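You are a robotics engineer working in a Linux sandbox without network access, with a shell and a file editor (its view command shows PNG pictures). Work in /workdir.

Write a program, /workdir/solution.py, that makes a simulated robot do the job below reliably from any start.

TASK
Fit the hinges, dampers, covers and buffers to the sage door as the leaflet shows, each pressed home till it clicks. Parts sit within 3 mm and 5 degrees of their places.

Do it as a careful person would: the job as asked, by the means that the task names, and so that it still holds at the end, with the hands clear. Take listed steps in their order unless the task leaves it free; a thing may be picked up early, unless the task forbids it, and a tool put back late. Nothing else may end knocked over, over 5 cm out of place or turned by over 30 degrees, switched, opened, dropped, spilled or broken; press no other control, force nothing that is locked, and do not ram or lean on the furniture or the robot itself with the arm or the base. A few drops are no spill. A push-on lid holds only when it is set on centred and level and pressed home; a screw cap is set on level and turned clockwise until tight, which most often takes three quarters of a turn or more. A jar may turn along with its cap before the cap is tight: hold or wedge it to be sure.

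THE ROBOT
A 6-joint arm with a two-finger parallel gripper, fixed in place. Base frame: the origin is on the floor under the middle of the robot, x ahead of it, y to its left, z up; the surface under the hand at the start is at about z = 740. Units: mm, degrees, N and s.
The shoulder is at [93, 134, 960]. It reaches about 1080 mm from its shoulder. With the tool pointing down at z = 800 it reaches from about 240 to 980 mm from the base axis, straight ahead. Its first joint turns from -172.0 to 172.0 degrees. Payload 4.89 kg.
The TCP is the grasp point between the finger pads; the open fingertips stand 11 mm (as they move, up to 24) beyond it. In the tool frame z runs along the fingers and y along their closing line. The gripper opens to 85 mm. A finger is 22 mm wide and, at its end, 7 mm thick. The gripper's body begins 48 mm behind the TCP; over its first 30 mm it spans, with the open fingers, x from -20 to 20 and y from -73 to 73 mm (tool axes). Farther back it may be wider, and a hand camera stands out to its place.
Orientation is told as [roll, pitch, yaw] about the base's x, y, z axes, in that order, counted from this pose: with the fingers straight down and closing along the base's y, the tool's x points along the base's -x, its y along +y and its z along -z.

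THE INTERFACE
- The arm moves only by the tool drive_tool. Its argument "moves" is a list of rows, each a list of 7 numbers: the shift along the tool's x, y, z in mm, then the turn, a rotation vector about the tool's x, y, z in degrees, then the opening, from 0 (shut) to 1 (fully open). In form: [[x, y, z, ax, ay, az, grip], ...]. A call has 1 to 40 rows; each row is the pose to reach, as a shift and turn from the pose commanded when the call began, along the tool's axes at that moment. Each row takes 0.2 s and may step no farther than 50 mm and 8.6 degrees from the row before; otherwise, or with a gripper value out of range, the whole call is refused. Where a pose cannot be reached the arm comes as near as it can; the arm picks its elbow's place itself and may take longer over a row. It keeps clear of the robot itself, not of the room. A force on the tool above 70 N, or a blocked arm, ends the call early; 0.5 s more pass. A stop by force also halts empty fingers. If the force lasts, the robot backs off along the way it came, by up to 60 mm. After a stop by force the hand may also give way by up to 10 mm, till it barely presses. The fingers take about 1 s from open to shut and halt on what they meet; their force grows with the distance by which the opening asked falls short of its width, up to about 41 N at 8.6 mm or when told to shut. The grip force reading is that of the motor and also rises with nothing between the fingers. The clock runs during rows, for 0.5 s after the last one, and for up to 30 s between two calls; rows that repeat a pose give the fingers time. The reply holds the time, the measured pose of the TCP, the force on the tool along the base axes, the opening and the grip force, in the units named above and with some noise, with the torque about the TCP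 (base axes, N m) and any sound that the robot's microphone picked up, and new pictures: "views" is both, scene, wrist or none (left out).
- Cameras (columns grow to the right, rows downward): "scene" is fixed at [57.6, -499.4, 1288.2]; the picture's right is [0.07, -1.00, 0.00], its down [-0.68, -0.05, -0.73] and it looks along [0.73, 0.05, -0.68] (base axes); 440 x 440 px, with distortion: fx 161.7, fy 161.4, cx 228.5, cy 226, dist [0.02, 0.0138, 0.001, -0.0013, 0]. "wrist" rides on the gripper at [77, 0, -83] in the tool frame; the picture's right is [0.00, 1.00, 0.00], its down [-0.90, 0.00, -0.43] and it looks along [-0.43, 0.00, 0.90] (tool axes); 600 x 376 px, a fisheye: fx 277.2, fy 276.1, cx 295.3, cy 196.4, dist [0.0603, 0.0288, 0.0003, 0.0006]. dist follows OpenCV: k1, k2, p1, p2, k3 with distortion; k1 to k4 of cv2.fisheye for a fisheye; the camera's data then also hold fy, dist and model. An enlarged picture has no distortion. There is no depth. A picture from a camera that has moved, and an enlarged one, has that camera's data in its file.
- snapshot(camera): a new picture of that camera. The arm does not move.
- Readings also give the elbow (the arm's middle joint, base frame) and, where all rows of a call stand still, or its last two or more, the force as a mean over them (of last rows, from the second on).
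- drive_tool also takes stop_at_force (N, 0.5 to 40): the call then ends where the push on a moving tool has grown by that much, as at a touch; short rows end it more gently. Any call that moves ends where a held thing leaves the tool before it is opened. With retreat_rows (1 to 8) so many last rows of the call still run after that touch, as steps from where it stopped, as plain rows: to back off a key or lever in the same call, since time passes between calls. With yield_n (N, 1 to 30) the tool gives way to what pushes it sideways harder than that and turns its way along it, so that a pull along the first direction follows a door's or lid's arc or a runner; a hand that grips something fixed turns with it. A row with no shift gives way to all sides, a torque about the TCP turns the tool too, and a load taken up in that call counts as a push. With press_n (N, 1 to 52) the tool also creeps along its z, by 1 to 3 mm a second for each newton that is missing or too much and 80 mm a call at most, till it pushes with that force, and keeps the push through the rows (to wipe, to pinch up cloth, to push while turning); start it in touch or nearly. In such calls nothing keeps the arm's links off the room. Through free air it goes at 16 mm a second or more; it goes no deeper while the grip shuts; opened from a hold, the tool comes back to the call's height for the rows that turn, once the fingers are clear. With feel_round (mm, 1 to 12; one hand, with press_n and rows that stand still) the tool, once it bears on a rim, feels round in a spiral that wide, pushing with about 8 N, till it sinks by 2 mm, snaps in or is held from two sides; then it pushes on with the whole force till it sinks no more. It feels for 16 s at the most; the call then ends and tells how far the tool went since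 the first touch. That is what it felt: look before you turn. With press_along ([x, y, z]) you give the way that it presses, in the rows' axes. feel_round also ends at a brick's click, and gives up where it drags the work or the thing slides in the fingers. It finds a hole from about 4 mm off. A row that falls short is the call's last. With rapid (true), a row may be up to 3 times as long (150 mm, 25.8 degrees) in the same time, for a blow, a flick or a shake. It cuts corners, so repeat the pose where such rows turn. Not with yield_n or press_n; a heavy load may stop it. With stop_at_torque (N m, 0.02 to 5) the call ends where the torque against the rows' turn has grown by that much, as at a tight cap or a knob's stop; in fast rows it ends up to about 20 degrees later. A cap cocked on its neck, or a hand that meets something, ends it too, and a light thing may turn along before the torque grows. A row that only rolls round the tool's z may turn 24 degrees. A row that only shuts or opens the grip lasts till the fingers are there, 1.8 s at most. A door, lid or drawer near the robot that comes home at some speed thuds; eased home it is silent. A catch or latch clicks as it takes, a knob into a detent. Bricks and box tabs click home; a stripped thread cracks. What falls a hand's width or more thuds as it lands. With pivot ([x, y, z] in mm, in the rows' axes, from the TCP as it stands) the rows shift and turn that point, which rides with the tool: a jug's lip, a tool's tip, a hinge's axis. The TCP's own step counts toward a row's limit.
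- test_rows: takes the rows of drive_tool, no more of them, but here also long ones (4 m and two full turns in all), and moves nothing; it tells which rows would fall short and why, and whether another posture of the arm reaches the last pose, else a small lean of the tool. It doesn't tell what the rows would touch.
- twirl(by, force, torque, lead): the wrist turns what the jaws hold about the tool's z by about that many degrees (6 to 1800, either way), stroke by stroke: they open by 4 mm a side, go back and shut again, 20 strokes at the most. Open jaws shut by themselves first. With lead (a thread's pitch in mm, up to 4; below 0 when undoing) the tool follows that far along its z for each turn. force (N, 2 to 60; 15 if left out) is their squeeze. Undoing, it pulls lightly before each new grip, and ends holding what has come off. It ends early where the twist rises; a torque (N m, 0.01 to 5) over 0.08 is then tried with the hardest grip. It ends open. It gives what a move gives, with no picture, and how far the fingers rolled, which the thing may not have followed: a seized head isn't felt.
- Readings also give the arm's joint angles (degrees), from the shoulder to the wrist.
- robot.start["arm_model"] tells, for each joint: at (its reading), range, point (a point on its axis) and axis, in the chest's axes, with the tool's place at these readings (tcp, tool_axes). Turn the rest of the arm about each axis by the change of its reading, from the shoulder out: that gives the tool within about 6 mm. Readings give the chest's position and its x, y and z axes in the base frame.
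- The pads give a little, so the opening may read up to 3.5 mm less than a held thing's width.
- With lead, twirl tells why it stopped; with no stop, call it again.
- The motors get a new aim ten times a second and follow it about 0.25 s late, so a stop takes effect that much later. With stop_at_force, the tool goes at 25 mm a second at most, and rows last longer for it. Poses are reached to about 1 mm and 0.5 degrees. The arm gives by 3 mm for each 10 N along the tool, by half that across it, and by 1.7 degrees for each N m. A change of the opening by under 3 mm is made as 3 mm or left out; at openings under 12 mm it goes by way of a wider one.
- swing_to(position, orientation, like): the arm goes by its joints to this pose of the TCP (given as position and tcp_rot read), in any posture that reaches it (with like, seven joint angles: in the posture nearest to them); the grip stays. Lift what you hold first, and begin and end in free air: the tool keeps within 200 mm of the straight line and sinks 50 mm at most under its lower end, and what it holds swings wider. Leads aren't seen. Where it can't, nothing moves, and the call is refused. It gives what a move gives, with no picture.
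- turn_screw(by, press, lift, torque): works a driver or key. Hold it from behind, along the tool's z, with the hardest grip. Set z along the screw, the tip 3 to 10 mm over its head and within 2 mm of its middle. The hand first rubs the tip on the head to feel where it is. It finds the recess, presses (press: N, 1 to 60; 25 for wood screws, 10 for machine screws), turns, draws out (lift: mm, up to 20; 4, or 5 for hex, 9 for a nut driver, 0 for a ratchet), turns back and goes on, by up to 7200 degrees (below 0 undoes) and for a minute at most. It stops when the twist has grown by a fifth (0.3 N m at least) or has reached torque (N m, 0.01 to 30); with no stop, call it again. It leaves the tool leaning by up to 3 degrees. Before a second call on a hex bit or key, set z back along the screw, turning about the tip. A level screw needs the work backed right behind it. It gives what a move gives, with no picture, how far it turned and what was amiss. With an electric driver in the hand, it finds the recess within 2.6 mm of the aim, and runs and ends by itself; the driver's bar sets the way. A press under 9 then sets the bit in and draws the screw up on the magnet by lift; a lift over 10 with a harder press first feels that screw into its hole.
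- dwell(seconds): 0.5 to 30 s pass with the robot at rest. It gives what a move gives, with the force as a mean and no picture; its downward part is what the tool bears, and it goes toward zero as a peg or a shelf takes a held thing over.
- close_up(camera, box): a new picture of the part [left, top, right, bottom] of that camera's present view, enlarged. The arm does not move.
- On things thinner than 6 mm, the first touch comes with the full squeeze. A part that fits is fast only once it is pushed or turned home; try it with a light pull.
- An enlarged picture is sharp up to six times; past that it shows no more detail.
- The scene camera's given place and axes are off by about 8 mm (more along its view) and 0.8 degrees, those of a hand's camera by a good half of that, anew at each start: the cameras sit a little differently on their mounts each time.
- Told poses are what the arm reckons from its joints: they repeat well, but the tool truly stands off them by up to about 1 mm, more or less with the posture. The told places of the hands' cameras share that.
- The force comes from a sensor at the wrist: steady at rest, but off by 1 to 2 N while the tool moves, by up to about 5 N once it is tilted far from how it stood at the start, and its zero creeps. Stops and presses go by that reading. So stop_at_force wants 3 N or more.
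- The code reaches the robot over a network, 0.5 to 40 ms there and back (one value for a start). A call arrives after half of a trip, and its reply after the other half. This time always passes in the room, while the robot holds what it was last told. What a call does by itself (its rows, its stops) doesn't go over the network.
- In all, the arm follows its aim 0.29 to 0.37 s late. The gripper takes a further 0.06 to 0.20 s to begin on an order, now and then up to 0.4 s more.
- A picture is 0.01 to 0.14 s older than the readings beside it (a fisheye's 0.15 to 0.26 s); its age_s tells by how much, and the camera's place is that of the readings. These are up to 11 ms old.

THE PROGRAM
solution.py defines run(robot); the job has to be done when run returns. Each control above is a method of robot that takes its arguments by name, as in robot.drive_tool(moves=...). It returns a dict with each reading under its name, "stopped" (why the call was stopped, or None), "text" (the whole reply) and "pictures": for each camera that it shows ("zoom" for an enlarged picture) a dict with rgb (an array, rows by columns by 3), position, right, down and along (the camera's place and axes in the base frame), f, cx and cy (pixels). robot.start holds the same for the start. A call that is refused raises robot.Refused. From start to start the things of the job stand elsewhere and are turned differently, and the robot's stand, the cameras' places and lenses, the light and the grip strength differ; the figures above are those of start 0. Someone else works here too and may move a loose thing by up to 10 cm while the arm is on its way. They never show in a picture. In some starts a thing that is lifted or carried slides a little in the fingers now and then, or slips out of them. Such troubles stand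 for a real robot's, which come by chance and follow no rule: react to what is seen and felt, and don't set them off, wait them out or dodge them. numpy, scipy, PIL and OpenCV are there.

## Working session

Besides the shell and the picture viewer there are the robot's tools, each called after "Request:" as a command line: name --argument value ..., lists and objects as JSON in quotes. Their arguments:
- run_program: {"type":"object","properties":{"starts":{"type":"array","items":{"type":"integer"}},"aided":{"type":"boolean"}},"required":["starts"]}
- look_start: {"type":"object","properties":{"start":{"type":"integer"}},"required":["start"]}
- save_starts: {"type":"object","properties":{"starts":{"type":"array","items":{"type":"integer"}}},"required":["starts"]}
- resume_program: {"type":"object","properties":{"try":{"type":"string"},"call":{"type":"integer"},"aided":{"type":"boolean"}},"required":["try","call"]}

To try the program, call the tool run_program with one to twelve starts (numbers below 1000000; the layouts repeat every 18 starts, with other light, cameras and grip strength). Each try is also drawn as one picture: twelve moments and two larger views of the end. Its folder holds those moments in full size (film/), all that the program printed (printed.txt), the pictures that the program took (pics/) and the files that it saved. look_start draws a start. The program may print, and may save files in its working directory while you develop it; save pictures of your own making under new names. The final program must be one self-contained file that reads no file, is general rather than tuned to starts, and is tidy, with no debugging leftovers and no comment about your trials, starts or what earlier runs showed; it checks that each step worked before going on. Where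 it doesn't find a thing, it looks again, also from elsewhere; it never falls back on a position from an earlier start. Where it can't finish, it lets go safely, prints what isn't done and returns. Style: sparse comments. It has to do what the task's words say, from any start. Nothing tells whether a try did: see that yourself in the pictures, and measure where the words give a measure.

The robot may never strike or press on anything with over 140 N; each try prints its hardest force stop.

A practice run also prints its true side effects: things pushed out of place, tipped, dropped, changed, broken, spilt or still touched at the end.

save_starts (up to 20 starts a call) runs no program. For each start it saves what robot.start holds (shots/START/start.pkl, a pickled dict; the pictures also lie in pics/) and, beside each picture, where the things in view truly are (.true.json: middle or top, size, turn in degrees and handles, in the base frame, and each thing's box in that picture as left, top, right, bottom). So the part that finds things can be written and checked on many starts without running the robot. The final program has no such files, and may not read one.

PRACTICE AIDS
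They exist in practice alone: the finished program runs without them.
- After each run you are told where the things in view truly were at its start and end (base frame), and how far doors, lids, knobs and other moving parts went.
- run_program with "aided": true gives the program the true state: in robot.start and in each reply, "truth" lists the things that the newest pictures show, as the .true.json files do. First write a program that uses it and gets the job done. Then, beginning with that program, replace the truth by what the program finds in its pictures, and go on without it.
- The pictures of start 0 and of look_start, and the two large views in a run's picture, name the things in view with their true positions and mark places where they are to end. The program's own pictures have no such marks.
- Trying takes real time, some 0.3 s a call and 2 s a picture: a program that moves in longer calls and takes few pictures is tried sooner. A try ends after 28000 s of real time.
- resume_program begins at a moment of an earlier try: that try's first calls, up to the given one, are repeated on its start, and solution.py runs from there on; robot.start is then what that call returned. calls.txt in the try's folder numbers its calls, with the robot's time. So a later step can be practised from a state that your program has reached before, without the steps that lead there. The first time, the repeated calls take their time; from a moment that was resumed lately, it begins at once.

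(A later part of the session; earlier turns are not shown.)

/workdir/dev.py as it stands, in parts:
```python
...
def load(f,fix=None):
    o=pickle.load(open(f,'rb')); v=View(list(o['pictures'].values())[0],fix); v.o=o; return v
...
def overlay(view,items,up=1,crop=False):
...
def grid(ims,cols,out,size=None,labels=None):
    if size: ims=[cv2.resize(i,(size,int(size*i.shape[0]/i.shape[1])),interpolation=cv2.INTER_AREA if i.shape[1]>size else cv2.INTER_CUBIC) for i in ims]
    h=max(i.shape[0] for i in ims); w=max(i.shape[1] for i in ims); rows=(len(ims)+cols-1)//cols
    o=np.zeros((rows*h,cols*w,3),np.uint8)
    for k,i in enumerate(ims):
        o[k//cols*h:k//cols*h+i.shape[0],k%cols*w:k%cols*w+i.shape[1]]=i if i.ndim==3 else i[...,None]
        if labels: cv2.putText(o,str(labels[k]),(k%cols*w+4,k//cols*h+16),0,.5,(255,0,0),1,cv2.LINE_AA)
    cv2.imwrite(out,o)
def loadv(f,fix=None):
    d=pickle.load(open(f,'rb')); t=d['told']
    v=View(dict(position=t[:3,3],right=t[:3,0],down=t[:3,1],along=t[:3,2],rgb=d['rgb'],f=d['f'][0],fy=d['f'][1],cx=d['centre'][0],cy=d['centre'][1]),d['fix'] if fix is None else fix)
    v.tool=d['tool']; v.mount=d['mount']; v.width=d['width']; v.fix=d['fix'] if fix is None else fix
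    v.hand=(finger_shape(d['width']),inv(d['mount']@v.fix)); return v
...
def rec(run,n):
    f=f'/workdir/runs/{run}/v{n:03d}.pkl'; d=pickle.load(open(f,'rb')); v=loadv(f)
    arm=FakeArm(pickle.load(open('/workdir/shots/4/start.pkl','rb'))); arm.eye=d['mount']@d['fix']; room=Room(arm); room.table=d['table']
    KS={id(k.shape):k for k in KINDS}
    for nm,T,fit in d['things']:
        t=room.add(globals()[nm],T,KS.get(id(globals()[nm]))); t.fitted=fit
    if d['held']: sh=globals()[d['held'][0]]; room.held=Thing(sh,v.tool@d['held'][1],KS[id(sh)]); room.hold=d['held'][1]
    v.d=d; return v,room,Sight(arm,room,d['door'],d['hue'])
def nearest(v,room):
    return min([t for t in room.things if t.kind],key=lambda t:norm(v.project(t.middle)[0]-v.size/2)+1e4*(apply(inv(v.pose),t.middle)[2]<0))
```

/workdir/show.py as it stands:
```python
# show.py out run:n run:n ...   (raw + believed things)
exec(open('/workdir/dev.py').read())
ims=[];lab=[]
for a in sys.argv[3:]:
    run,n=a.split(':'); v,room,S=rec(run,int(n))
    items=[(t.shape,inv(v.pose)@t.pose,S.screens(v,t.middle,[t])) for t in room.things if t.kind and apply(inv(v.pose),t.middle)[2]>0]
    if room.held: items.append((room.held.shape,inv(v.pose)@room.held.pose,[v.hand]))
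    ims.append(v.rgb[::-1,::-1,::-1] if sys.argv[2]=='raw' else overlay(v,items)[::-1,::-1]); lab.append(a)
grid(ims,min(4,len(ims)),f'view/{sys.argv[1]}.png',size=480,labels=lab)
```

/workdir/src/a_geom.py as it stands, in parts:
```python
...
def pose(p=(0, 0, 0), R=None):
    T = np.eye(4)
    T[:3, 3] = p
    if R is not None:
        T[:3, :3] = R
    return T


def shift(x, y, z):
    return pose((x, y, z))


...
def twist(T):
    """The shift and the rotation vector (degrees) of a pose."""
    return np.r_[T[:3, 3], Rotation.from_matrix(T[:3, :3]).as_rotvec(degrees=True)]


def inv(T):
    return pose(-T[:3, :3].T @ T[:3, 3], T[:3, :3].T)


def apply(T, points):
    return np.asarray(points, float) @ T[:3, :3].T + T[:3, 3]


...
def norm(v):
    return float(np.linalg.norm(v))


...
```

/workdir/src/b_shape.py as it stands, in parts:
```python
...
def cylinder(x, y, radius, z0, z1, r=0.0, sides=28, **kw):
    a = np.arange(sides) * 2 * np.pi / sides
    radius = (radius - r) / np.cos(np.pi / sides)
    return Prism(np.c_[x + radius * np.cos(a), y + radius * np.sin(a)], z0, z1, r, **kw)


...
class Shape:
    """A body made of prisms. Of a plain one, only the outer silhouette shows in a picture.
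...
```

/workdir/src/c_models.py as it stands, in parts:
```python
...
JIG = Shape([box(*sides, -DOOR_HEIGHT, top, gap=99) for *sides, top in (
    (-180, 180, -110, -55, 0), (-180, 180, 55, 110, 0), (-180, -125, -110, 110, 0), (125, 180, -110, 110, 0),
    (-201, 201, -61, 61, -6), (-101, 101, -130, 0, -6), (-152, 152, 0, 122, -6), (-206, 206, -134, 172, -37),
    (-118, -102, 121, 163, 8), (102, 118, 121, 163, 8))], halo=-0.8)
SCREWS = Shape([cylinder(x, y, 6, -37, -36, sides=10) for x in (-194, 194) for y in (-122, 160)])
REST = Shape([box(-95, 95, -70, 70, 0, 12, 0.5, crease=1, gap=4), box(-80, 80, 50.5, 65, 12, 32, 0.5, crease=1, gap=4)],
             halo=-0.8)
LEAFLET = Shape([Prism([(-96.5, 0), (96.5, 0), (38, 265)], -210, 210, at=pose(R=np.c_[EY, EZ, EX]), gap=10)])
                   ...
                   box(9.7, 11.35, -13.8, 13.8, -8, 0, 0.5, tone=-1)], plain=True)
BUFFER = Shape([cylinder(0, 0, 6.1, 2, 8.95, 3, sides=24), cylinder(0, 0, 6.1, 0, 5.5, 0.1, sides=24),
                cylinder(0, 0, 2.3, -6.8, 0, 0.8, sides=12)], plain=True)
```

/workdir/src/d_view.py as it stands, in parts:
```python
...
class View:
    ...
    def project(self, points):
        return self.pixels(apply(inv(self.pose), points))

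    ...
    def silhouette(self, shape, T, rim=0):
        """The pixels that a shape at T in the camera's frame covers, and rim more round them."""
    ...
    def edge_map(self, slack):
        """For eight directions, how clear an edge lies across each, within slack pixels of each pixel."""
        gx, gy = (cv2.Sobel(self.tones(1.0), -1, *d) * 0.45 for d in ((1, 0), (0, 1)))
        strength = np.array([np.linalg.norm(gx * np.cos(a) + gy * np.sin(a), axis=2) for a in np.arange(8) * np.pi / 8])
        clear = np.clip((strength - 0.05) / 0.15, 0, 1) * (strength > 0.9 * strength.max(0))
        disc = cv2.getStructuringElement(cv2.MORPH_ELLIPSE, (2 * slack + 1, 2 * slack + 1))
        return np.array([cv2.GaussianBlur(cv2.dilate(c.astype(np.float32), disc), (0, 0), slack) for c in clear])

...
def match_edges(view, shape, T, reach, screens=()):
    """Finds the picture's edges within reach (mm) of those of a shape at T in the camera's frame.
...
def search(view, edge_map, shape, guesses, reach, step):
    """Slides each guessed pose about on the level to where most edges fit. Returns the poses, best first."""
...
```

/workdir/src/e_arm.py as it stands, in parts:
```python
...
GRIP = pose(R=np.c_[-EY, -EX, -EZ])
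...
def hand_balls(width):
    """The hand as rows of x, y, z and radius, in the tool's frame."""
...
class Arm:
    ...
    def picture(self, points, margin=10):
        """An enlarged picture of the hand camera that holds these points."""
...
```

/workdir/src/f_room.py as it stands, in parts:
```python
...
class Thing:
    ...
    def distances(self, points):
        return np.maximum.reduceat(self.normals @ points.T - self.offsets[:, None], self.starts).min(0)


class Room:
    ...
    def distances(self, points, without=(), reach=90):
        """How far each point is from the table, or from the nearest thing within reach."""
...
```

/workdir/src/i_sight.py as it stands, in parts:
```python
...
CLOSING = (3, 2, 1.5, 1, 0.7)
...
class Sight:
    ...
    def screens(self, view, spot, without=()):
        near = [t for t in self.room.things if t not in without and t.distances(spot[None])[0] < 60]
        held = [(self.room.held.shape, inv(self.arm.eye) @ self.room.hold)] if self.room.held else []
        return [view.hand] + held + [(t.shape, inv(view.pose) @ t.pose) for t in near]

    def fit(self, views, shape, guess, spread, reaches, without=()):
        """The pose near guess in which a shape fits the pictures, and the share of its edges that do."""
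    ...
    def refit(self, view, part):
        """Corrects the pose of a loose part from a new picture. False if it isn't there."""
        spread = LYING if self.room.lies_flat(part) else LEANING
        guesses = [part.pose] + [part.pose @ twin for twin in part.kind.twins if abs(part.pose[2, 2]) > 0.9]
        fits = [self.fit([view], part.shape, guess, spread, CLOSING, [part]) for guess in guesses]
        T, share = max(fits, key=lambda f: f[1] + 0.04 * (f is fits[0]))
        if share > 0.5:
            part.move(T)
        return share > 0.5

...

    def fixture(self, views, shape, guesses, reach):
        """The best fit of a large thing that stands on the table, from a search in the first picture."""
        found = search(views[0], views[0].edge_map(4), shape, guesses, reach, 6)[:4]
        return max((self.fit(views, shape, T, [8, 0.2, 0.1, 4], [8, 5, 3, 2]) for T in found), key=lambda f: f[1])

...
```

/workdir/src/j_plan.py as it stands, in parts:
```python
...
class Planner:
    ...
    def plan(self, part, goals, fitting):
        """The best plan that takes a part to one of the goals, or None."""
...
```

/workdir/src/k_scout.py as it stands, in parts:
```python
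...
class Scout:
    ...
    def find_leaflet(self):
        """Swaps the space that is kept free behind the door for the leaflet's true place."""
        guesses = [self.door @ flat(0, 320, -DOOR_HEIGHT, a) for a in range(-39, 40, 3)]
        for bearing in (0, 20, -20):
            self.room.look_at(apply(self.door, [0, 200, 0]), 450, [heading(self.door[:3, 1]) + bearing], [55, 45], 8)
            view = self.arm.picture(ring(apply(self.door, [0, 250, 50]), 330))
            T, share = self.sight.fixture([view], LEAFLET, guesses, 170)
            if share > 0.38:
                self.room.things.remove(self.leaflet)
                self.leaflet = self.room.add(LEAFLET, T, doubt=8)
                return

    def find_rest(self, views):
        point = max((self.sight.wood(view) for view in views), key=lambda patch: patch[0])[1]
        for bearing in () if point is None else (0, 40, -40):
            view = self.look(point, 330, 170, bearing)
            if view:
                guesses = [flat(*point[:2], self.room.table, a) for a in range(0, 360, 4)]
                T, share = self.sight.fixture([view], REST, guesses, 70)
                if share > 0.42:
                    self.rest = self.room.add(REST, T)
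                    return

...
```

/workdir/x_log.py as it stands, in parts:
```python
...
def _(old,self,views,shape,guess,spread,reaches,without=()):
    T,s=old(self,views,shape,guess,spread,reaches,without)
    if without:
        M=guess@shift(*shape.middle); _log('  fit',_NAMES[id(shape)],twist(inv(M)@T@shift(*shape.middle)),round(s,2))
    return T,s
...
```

View /workdir/view/a.png

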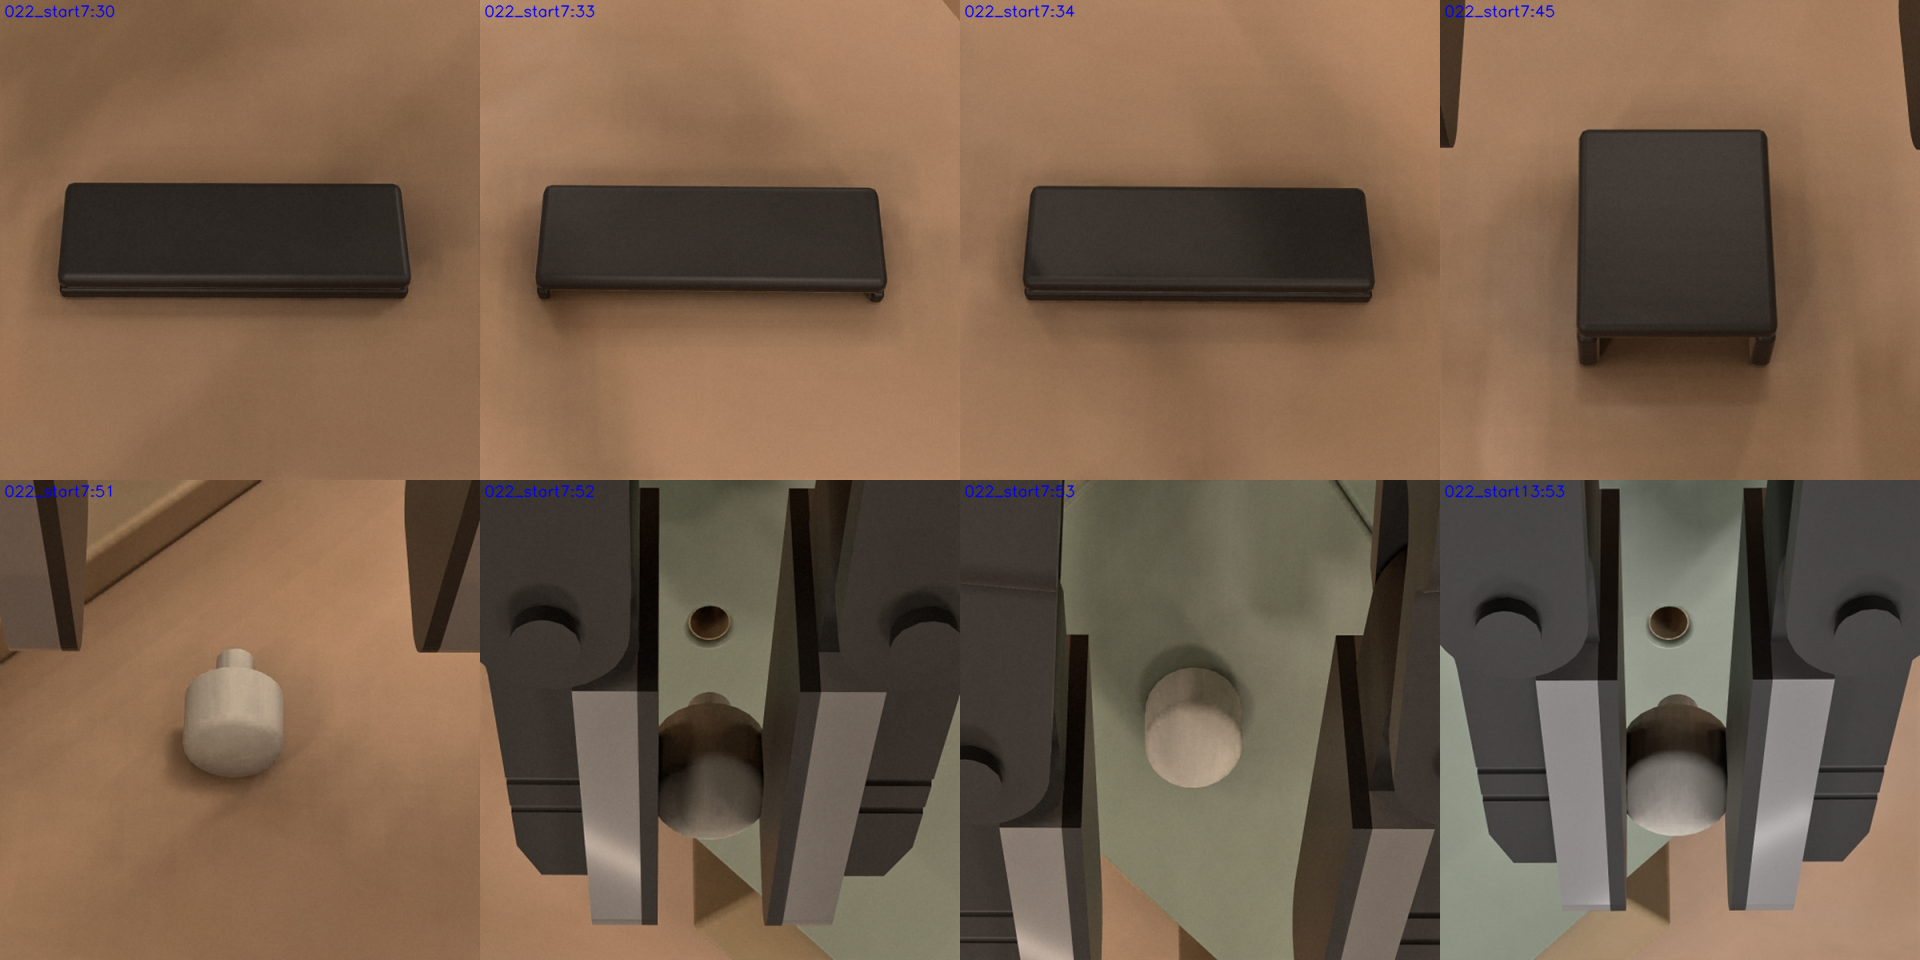

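```bash
cd /workdir && export OMP_NUM_THREADS=1 && cat > /tmp/b.py <<'E'
exec(open('/workdir/dev.py').read())
from scipy.optimize import minimize
L=[('022_start7',51,'l'),('022_start7',54,'l'),('022_start13',49,'l'),('022_start13',52,'l'),('022_start4',73,'l'),('022_start4',76,'l'),
('022_start7',52,'h'),('022_start7',55,'h'),('022_start13',50,'h'),('022_start13',53,'h'),('022_start4',74,'h'),('022_start4',77,'h'),
('022_start7',53,'s'),('022_start7',56,'s'),('022_start13',51,'s'),('022_start13',57,'s'),('022_start4',75,'s'),('022_start4',78,'s')]
ims=[]
for run,n,m in L:
    v,room,S=rec(run,n); p=room.held if m=='h' else nearest(v,room)
    room.held=None
    T,s=S.fit([v],BUFFER,p.pose,(3,3,3,3),CLOSING,[p])
    tr=min([o for o in v.d['truth'] if o['name']=='door buffer'],key=lambda o:norm(o['centre']-p.middle))
    print(run,n,m,'belief-true',p.middle-tr['centre'],'free-true',apply(T,BUFFER.middle)-tr['centre'],round(s,2),tr.get('size'))
    ims.append(overlay(v,[(BUFFER,inv(v.pose)@T,S.screens(v,p.middle,[p]))],3,True)[::-1,::-1])
grid(ims,6,'view/a.png',size=320)
print(v.d['truth'][0])
E
python3 /tmp/b.py
```

```text
022_start7 51 l belief-true [-0.18  0.46  0.12] free-true [-0.64  1.15  1.24] 0.99 [12.0, 12.0, 16.0]
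022_start7 54 l belief-true [-0.26  0.4   0.12] free-true [-0.61  1.07  1.37] 0.98 [12.0, 12.0, 16.0]
022_start13 49 l belief-true [ 0.48 -0.55  0.62] free-true [-0.15  0.13  1.63] 0.99 [12.0, 12.0, 16.0]
022_start13 52 l belief-true [0.75 0.21 0.61] free-true [ 0.98 -0.75  1.71] 0.97 [12.0, 12.0, 16.0]
022_start4 73 l belief-true [-0.52 -0.24  0.22] free-true [-1.48  0.26  1.39] 1.0 [12.0, 12.0, 16.0]
022_start4 76 l belief-true [ 0.41 -0.52  0.22] free-true [0.66 0.47 1.28] 0.99 [12.0, 12.0, 16.0]
022_start7 52 h belief-true [-0.91 -1.18  0.27] free-true [-1.02 -0.54  0.54] 0.7 [12.0, 12.0, 16.0]
022_start7 55 h belief-true [-1.27  0.75 -0.07] free-true [-0.85  1.08  0.54] 0.7 [12.0, 12.0, 16.0]
022_start13 50 h belief-true [-0.15 -0.73  1.29] free-true [ 0.64 -0.85  1.59] 0.71 [12.0, 12.0, 16.0]
022_start13 53 h belief-true [-0.35  1.25  1.29] free-true [-0.68  0.46  1.48] 0.68 [12.0, 12.0, 16.0]
022_start4 74 h belief-true [-1.51 -0.42  1.2 ] free-true [-1.1   0.18  1.79] 0.84 [12.0, 12.0, 16.0]
022_start4 77 h belief-true [-0.56  1.1   0.72] free-true [-0.75  0.98  1.36] 0.59 [12.0, 12.0, 16.0]
022_start7 53 s belief-true [-0.81 -0.26 -0.13] free-true [-1.06 -0.82  0.58] 0.69 [12.0, 12.0, 16.0]
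022_start7 56 s belief-true [0.41 0.72 0.17] free-true [-0.77  1.16  1.2 ] 0.8 [12.0, 12.0, 16.0]
022_start13 51 s belief-true [ 0.75 -0.01 -0.25] free-true [ 0.66 -0.98  1.3 ] 0.78 [12.0, 12.0, 16.0]
022_start13 57 s belief-true [-0.51  0.02  0.01] free-true [-1.31  0.82  1.32] 0.69 [12.0, 12.0, 16.0]
022_start4 75 s belief-true [-0.07 -0.37  0.63] free-true [-0.85 -1.45  1.87] 0.89 [12.0, 12.0, 16.0]
022_start4 78 s belief-true [-0.55  0.06  0.6 ] free-true [-0.89  0.76  1.45] 0.94 [12.0, 12.0, 16.0]
{'name': 'press-in hinge', 'centre': [822.0, 578.0, 756.0], 'size': [62.0, 99.0, 36.0], 'yaw': -177.0, 'tilt': 28, 'foot_top_z': [714.0, 797.0]}
```

View /workdir/view/a.png

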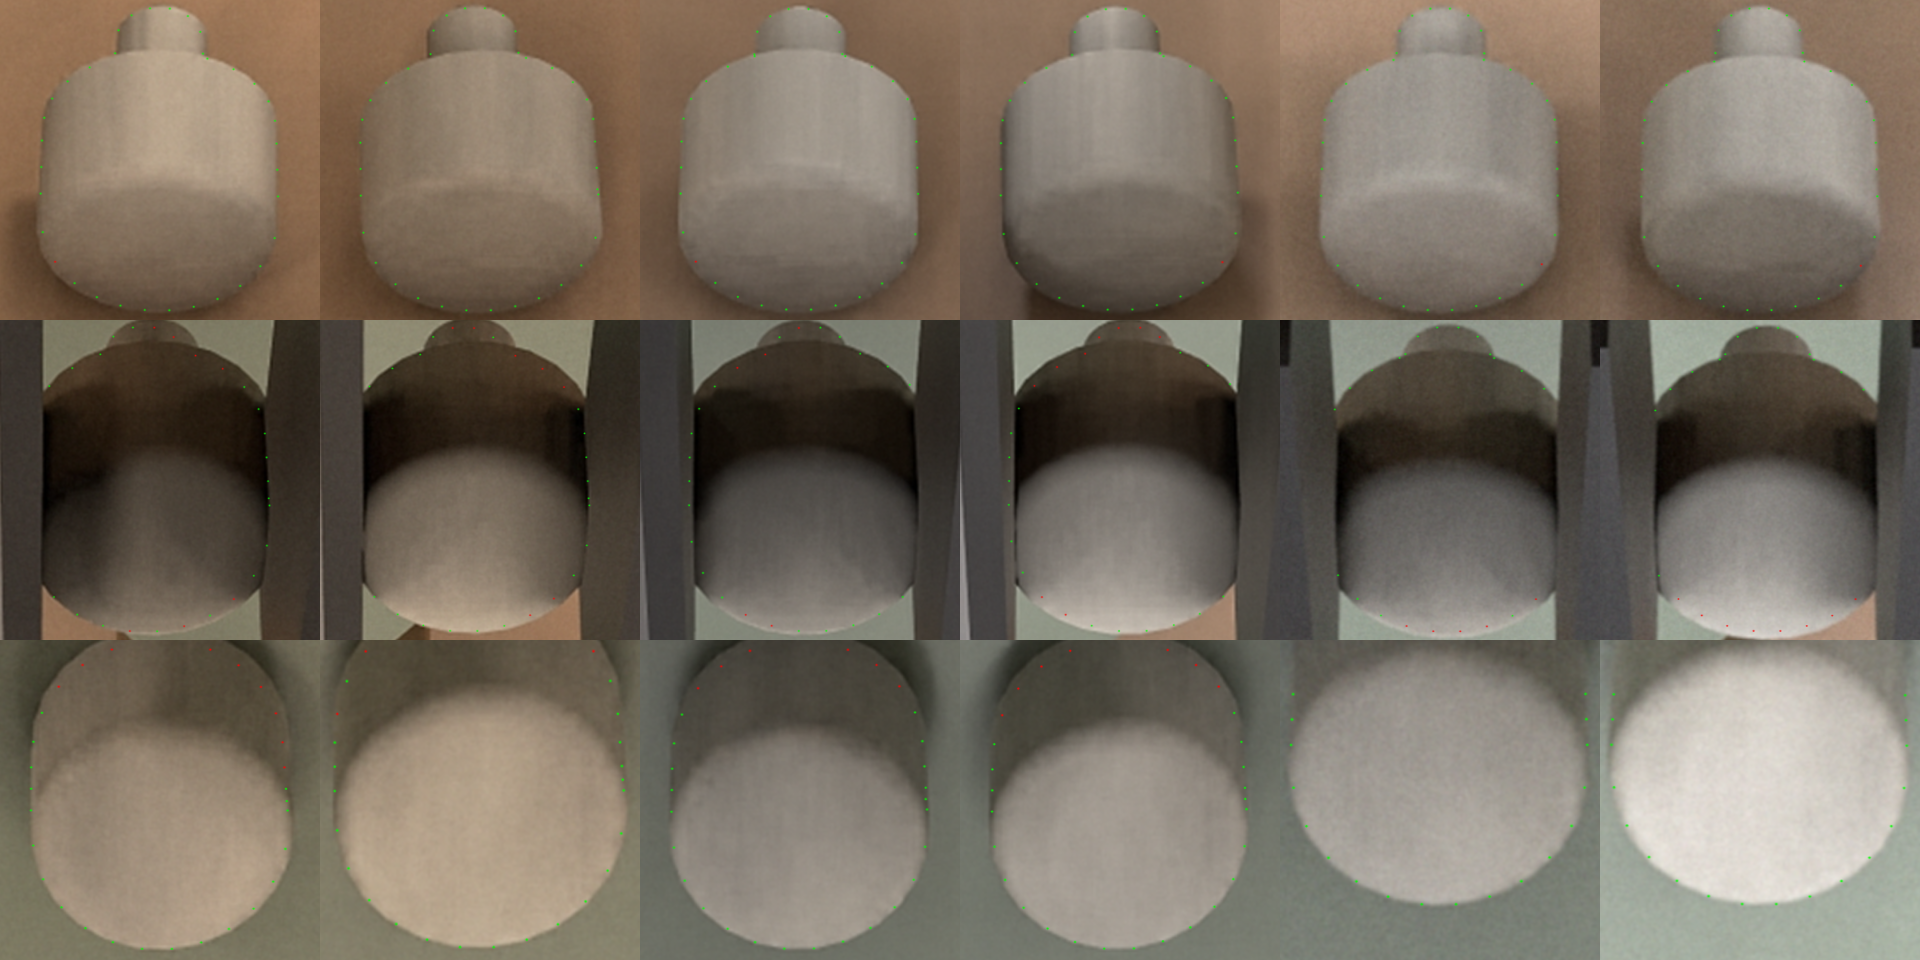

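```bash
cd /workdir && export OMP_NUM_THREADS=1 && cat > /tmp/b2.py <<'E'
exec(open('/tmp/b.py').read().split('ims=[]')[0])
R=[]
for run,n,m in L:
    v,room,S=rec(run,n); p=room.held if m=='h' else nearest(v,room); room.held=None; T=p.pose
    if m=='s': T=pose([T[0,3],T[1,3],v.d['door'][2,3]])
    R.append((v,S,p,T,m))
def model(q,gap=1.5):
    r,h,rr,dome,dr,sr,sl,srr=q
    return Shape([cylinder(0,0,r,1,h,rr,sides=24,gap=gap),cylinder(0,0,r,0,h-rr,0.1,sides=24,gap=gap),cylinder(0,0,dr,h-1.5,h+dome,0.5,sides=16),cylinder(0,0,sr,-sl,0,srr,sides=12,gap=gap)],plain=True)
def cost(q,show=False):
    sh=model(q); tot=0; ims=[]
    for v,S,p,T,m in R:
        if m=='l': T=shift(0,0,q[0]+v.d['table']-T[2,3])@T
        F,s=S.fit([v],sh,T,(2,.05,.05,5) if m=='l' else (2,.05,.05,.05) if m=='s' else (.4,1.5,1,1),(1.5,1,.7,.5),[p])
        e=match_edges(v,sh,inv(v.pose)@F,1.0,S.screens(v,p.middle,[p])); d=e['found']/e['scale']
        c=np.average(np.minimum(d**2,.09),weights=e['sure']+1e-3); tot+=c
        if show: print(m,twist(inv(T)@F),round(s,2),round(c**.5,3)); ims.append(overlay(v,[(sh,inv(v.pose)@F,S.screens(v,p.middle,[p]))],3,True)[::-1,::-1])
    if show: grid(ims,6,'view/a.png',size=320)
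    return tot/len(R)
q=np.array([6.2,8.3,1.2,.5,3,2.35,6.8,.8]); c=cost(q)
for step in (.3,.15,.15,.07):
    for i in range(len(q)):
        for sg in (1,-1):
            moved=False
            while True:
                p=q.copy(); p[i]+=sg*step*(3 if i==4 else .5 if i in(0,5) else 1)
                if p.min()<.06 or p[4]<1: break
                d=cost(p)
                if d<c: q,c,moved=p,d,True
                else: break
            if moved: break
    print(q,c**.5,flush=True)
cost(q,True)
E
python3 /tmp/b2.py
```

```text
[6.2  8.3  0.9  0.5  3.   2.35 6.8  0.8 ] 0.11270045182495533
[6.12 8.45 0.9  0.65 3.   2.35 6.8  0.8 ] 0.10517384891168993
[6.12 8.45 0.9  0.65 3.   2.35 6.8  0.8 ] 0.10517384891168993
[6.12 8.38 0.9  0.79 3.   2.39 6.8  0.8 ] 0.10408486654743784
l [-0.   -0.1  -0.4   1.72 -0.   -0.  ] 1.0 0.04
l [-0.    0.16 -0.53 -1.37 -0.    0.  ] 0.98 0.044
l [-0.    0.18 -0.17  1.26 -0.   -0.  ] 1.0 0.041
l [-0.    0.21 -0.22 -0.61 -0.    0.  ] 0.97 0.047
l [-0.   -0.68 -0.3   0.23 -0.   -0.  ] 1.0 0.046
l [ 0.    0.15 -0.03 -0.74 -0.   -0.  ] 0.98 0.058
h [-0.06 -0.09 -0.59  0.    0.04  0.  ] 0.99 0.125
h [-0.   -0.11 -0.    0.01  0.07 -0.  ] 0.97 0.126
h [-0.03  0.21 -0.28 -0.02 -0.01  0.  ] 0.93 0.122
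h [-0.06  0.23 -0.63 -0.07 -0.02 -0.  ] 0.91 0.157
h [-0.02  0.15 -0.28 -0.01  0.03  0.  ] 0.98 0.072
h [ 0.06  0.12  0.55  0.01 -0.01  0.  ] 0.95 0.105
s [ 0.03 -0.31  0.    0.   -0.    0.  ] 0.9 0.104
s [-1.23  0.49  0.   -0.   -0.   -0.  ] 0.85 0.16
s [-0.01 -0.82  0.    0.    0.   -0.  ] 0.96 0.132
s [-0.63  0.67  0.    0.   -0.   -0.  ] 0.9 0.136
s [-1.  -1.6  0.   0.  -0.   0. ] 0.87 0.104
s [-0.52  0.88  0.    0.   -0.    0.  ] 0.9 0.107
```

```bash
cd /workdir && sed -n 198,207p runs/022_start7/calls.txt | cut -c1-330; python3 show.py a raw 022_start7:48 022_start7:17; cat > /tmp/q.py <<'E'
exec(open('/workdir/dev.py').read())
v,room,S=rec('022_start7',48); p=nearest(v,room); door=v.d['door']
print(twist(inv(door)@p.pose)); T=shift(0,0,-38)@v.tool; print(twist(inv(door)@T@inv(GRIP)))
for w in (23.4,32.4):
    b=hand_balls(w); P=apply(T,b[:,:3]); d=room.distances(P,[p])-b[:,3]
    for i in np.argsort(d)[:8]: print(w,b[i],apply(inv(door),P[i]),round(d[i],1))
E
python3 /tmp/q.py
```

```text
198 319.4 s drive_tool
199 321.1 s drive_tool
200 321.1 s close_up
201 322.2 s drive_tool
202 324.4 s drive_tool
203 325.9 s drive_tool
204 327.3 s drive_tool
205 328.6 s drive_tool
206 334.1 s drive_tool
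207 335.8 s drive_tool
[ 235.06   46.57  -37.99   -0.      0.   -151.82]
[ 235.12   45.58  -17.67   -0.13   -0.34 -151.91]
23.4 [  7.5  -25.2   17.87   0.  ] [209.35  40.25 -35.5 ] 2.2
23.4 [11.   18.2  23.87  0.  ] [245.99  63.75 -41.63] 4.4
23.4 [11.   11.7  23.87  0.  ] [240.25  60.69 -41.61] 4.4
23.4 [ 5.5  18.2  23.87  0.  ] [248.58  58.9  -41.61] 4.4
23.4 [ 5.5  11.7  23.87  0.  ] [242.84  55.84 -41.59] 4.4
23.4 [ 0.   18.2  23.87  0.  ] [251.17  54.05 -41.59] 4.4
23.4 [ 0.   11.7  23.87  0.  ] [245.43  50.98 -41.57] 4.4
23.4 [-5.5  18.2  23.87  0.  ] [253.76  49.19 -41.56] 4.4
32.4 [  7.   -23.2  -20.77   8.5 ] [211.37  40.93   3.13] 0.7
32.4 [  7.5  -29.7   17.23   0.  ] [205.38  38.14 -34.86] 2.1
32.4 [  4.5  -23.2    6.23   8.  ] [212.53  38.6  -23.86] 2.3
32.4 [  4.5  -23.2   -6.77   8.  ] [212.54  38.66 -10.86] 2.3
32.4 [ 11.   -22.7   23.23   0.  ] [209.9   44.49 -40.89] 2.7
32.4 [ 11.   -22.7   18.23   0.  ] [209.91  44.52 -35.89] 2.7
32.4 [11.   22.7  23.23  0.  ] [249.96  65.87 -41.01] 5.0
32.4 [11.   16.2  23.23  0.  ] [244.22  62.81 -40.99] 5.0
```

View /workdir/view/a.png

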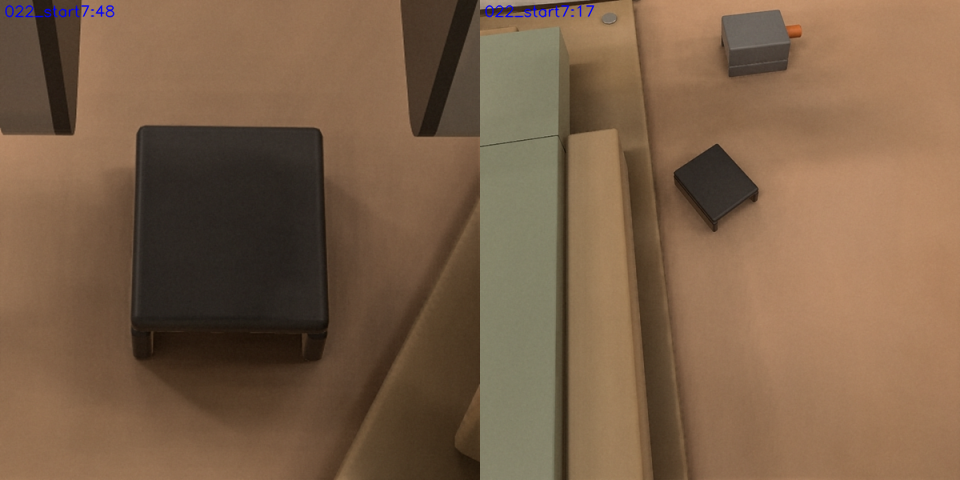

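```bash
cd /workdir && grep -l "^outer" runs/*/printed.txt | head; grep -h -E "^(outer|side)" runs/*/printed.txt; f=$(dirname $(grep -l "^outer" runs/*/printed.txt | tail -1)); ls $f | head -30; python3 - <<E
import pickle,cv2,glob,numpy as np
ims=[]
for g in sorted(glob.glob('$f/hand*.pkl')):
    o=pickle.load(open(g,'rb')); im=o['pictures']['zoom']['rgb'][...,::-1]; ims.append(cv2.resize((255*(im/255.)**.6).astype(np.uint8),(600,600)))
cv2.imwrite('view/a.png',np.hstack(ims[:3]))
E
```

```text
runs/018_start7/printed.txt
outer 3 16.9 24.4 [-2.1 -0.3  0.1]
outer 8 23.5 24.4 [-1.5  0.   0.2]
outer 13 24.4 24.0 [-1.6 -0.1 -0.5]
outer 18 24.6 24.0 [-1.6 -0.1 -0.1]
outer 24 24.4 24.0 [-1.7  0.  -0.1]
outer 32 25.1 24.0 [-1.7 -0.2 -0.1]
side 3 10.0 24.4 [-0.6  0.6  0.2]
side 8 10.0 24.4 [-0.8  0.  -0.3]
side 13 9.8 24.4 [-0.8  0.1 -0.4]
side 18 9.9 24.4 [-1.   0.  -0.4]
side 24 10.0 24.4 [-0.6  0.1 -0.4]
side 32 10.0 24.4 [-1.2  0.3  0. ]
calls.txt
film
film.png
hand-90_85.pkl
hand0_12.pkl
hand0_45.pkl
hand0_85.pkl
hand90_12.pkl
pics
printed.txt
solution.py
v000.pkl
v001.pkl
v002.pkl
v003.pkl
v004.pkl
```

View /workdir/view/a.png

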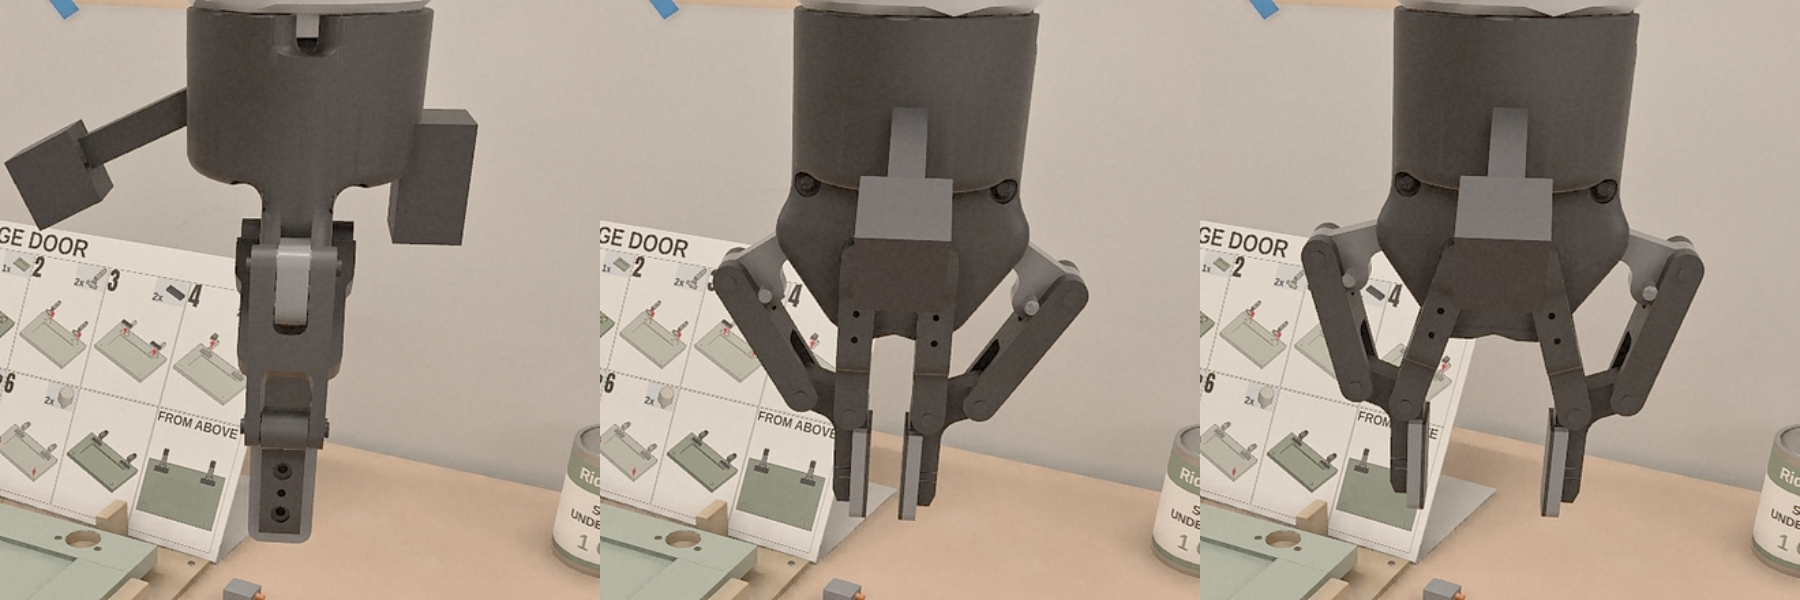

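```bash
cd /workdir && cat > solution.py <<'E'
def run(robot):
    def show(r): print(r['position'],r['force'],r['torque'],r['gripper_width'],r['stopped'])
    show(robot.start); g=32.4/85
    for k in range(5):
        show(robot.drive_tool(moves=[[0,0,1.2,0,0,0,g]]*3))
    robot.snapshot(camera='wrist'); robot.close_up(camera='wrist',box=[200,130,400,330])
E
```

```text
(no output)
```

Request:
resume_program --try "runs/022_start7" --call 202

```text
start 7: the program ran to its end; ended at 331 s after 7 calls; force stops 0; side effects: none; picture: runs/023_start7/film.png
truly, at the start (base frame, mm): press-in hinge middle [714.0, 373.0, 759.0], turned 115.0 degrees; press-in hinge middle [802.0, 456.0, 765.0], turned 36.0 degrees; cup cover middle [659.0, -365.0, 744.0], turned -140.0 degrees; cup cover middle [372.0, -150.0, 744.0], turned -27.0 degrees; hinge damper middle [804.0, -171.0, 750.0], turned -1.0 degrees; hinge damper middle [513.0, -193.0, 750.0], turned -172.0 degrees; arm cover middle [587.0, -138.0, 745.0], turned 18.0 degrees; door buffer middle [505.0, 472.0, 746.0], turned 109.0 degrees; door buffer middle [522.0, 252.0, 746.0], turned 132.0 degrees
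truly, at the end (base frame, mm): press-in hinge middle [802.0, -9.0, 793.0], turned -90.0 degrees; cup cover middle [760.0, 210.0, 790.0], turned -90.0 degrees; cup cover middle [761.0, -10.0, 790.0], turned -90.0 degrees; hinge damper middle [797.0, 211.0, 811.0], turned -90.0 degrees; hinge damper middle [798.0, -9.0, 811.0], turned -90.0 degrees; arm cover middle [731.0, -135.0, 745.0], turned -62.0 degrees; bored sage door middle [686.0, 100.0, 776.0], turned -90.0 degrees; hinge leaflet middle [962.0, 91.0, 873.0], turned -93.0 degrees
[731.0, -133.8, 772.8] [0.5, 0.0, 0.2] [0.02, 0.08, 0.02] 32.5 None
[731.5, -134.1, 772.1] [0.4, 0.0, 1.2] [0.02, 0.04, 0.02] 32.5 None
[731.4, -134.2, 772.1] [-0.5, 0.3, 5.4] [0.1, 0.07, 0.05] 32.8 None
[731.4, -134.2, 772.1] [-0.8, 0.3, 7.2] [0.14, 0.11, 0.04] 32.8 None
[731.5, -134.3, 772.0] [-1.6, 0.1, 9.2] [0.22, 0.12, 0.05] 32.8 None
[731.5, -134.4, 771.9] [-2.3, 0.2, 11.2] [0.26, 0.12, 0.07] 33.2 None
```

```bash
cd /workdir && export OMP_NUM_THREADS=1 && cat > /tmp/q.py <<'E'
exec(open('/workdir/dev.py').read())
ims=[]
for run,n,reg in (('022_start7',17,(170,260,0,180)),('022_start7',48,(170,260,0,180)),('022_start7',16,(170,260,-150,30)),('022_start7',18,(-230,-140,-200,-20)),('022_start7',13,(-260,-170,-20,160)),('022_start7',5,(-230,-140,20,200))):
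    v,room,S=rec(run,n); door=v.d['door']
    im,seen=v.plan(door@shift(0,0,-37),*reg,0.25); im=im[...,::-1].copy()
    for x in (-210,-206,206,210):
        u=int((x-reg[0])*4); im[::6,u:u+1]=(255,0,0) if abs(x)==206 and 0<=u<360 else (0,0,255)
    for y in (-134,172):
        u=int((y-reg[2])*4)
        if 0<=u<720: im[u,::6]=(255,0,0)
    ims.append(im[::-1])
grid(ims,6,'view/a.png')
E
python3 /tmp/q.py
```

```text
(no output)
```

View /workdir/view/a.png

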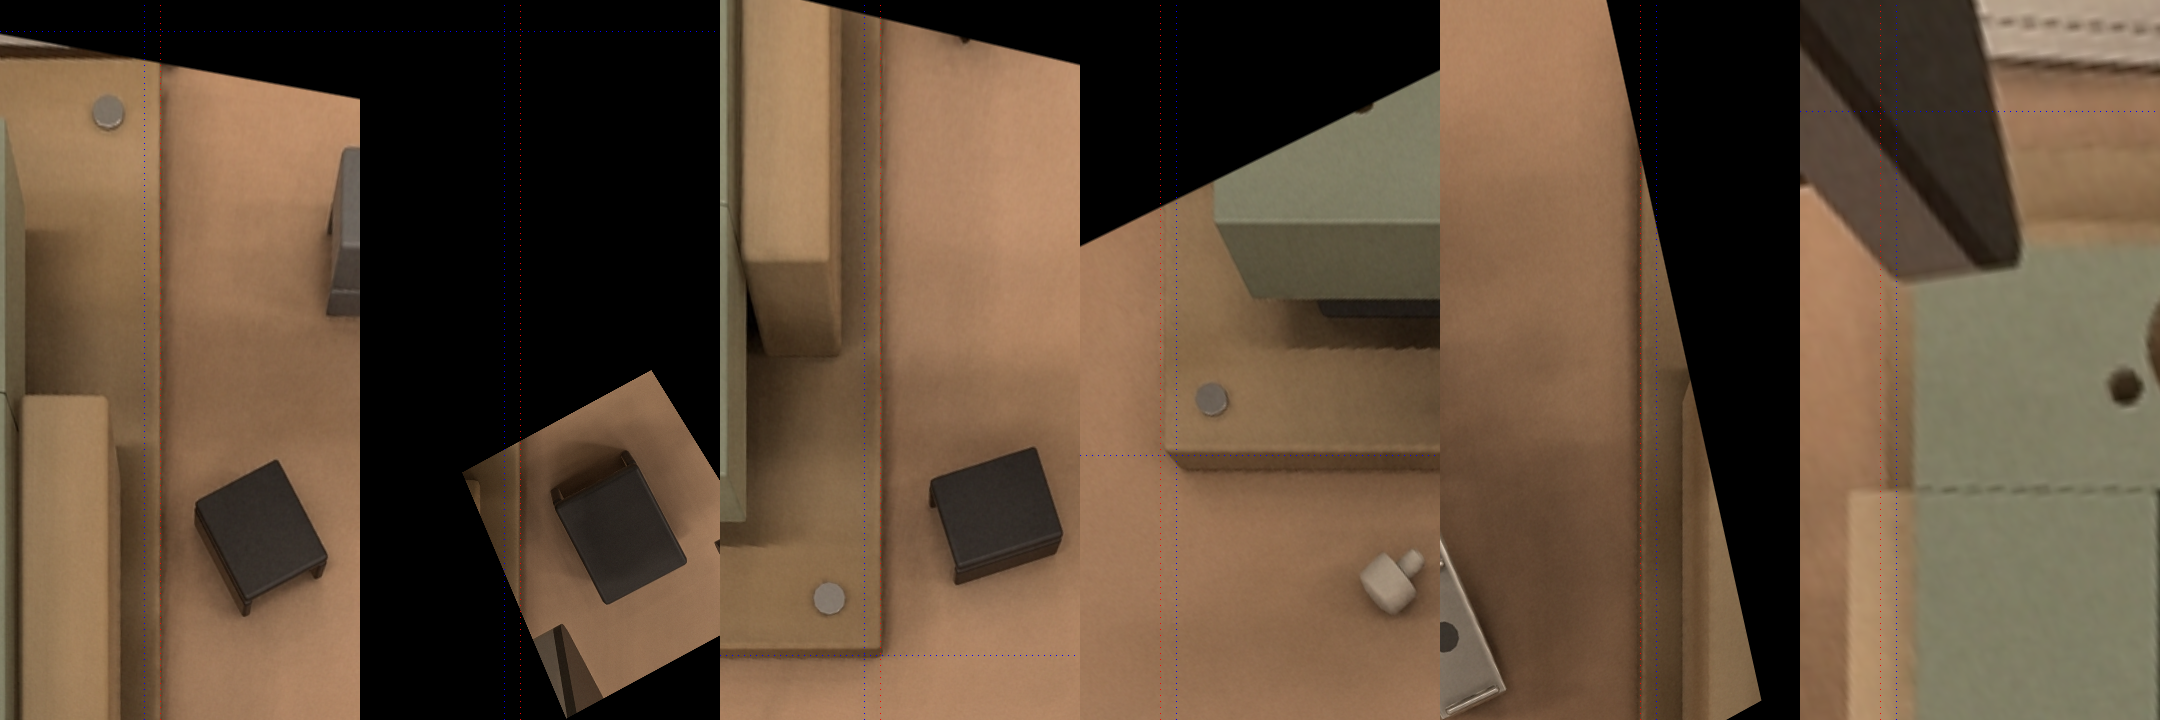

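```bash
cd /workdir && export OMP_NUM_THREADS=1 && python3 - <<'E'
def sub(f,a,b,n=1):
    s=open(f).read(); assert a in s,(f,a); open(f,'w').write(s.replace(a,b,n))
f='src/c_models.py'
sub(f,"(-206, 206, -134, 172, -37)","(-210, 210, -134, 166, -37)")
sub(f,"for x in (-194, 194) for y in (-122, 160)","for x in (-197, 197) for y in (-120, 152)")
sub(f,"""BUFFER = Shape([cylinder(0, 0, 6.1, 2, 8.95, 3, sides=24), cylinder(0, 0, 6.1, 0, 5.5, 0.1, sides=24),
                cylinder(0, 0, 2.3, -6.8, 0, 0.8, sides=12)], plain=True)""","""BUFFER = Shape([cylinder(0, 0, 6.12, 1, 8.4, 0.9, sides=24), cylinder(0, 0, 6.12, 0, 7.5, 0.1, sides=24),
                cylinder(0, 0, 3, 6.9, 9.15, 0.5, sides=16), cylinder(0, 0, 2.38, -6.8, 0, 0.8, sides=12)], plain=True)""")
f='src/i_sight.py'
sub(f,"""        T, share = max(fits, key=lambda f: f[1] + 0.04 * (f is fits[0]))
""","""        # a seam can pass for an outline, so of two that fit the one that covers more wins
        T, share = max(fits, key=lambda f: f[1] * view.silhouette(part.shape, inv(view.pose) @ f[0]).sum())
""")
sub(f,'''    def fixture(self, views, shape, guesses, reach):
        """The best fit of a large thing that stands on the table, from a search in the first picture."""
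        found = search(views[0], views[0].edge_map(4), shape, guesses, reach, 6)[:4]
        return max((self.fit(views, shape, T, [8, 0.2, 0.1, 4], [8, 5, 3, 2]) for T in found), key=lambda f: f[1])''','''    def fixture(self, view, shape, guesses, reach, without=()):
        """The best fit of a large thing that stands on the table."""
        found = search(view, view.edge_map(4), shape, guesses, reach, 6)[:4]
        return max((self.fit([view], shape, T, [8, 0.2, 0.1, 4], [8, 5, 3, 2], without) for T in found), key=lambda f: f[1])''')
f='src/k_scout.py'
sub(f,"fixture([view], LEAFLET, guesses, 170)","fixture(view, LEAFLET, guesses, 170, [self.leaflet])")
sub(f,"fixture([view], REST, guesses, 70)","fixture(view, REST, guesses, 70)")
sub('x_log.py',"    if without:\n","    if without and shape is not LEAFLET:\n")
E
cat > /tmp/q.py <<'E'
exec(open('/workdir/dev.py').read())
ims=[]
def wire(v,shape,T,up=2):
    im=cv2.resize(v.rgb[...,::-1],None,fx=up,fy=up,interpolation=cv2.INTER_CUBIC)
    for p in shape.prisms:
        c=apply(T,p.corners); n=len(c)//2; uv=(v.project(c)+.5)*up-.5
        for i in range(n):
            a,b=uv[n+i],uv[n+(i+1)%n]
            for s in np.linspace(0,1,int(norm(a-b)/7)+2):
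                q=a+s*(b-a)
                if np.abs(q).max()<5000: cv2.circle(im,tuple(q.round().astype(int)),1,(255,0,0),-1)
    return im
for run,n in (('022_start7',5),('022_start7',8),('022_start7',2),('022_start13',3)):
    v,room,S=rec(run,n); v=loadv(f'/workdir/runs/{run}/v{n:03d}.pkl',rec(run,20)[0].fix); ims.append(wire(v,JIG,rec(run,20)[0].d['door']))
for run,n in (('022_start7',11),('022_start7',15)):
    v,room,S=rec(run,n); r=[t for t in rec(run,20)[1].things if t.shape is REST][0]; ims.append(wire(v,REST,r.pose))
grid(ims,3,'view/a.png',size=700)
E
python3 /tmp/q.py
```

```text
(no output)
```

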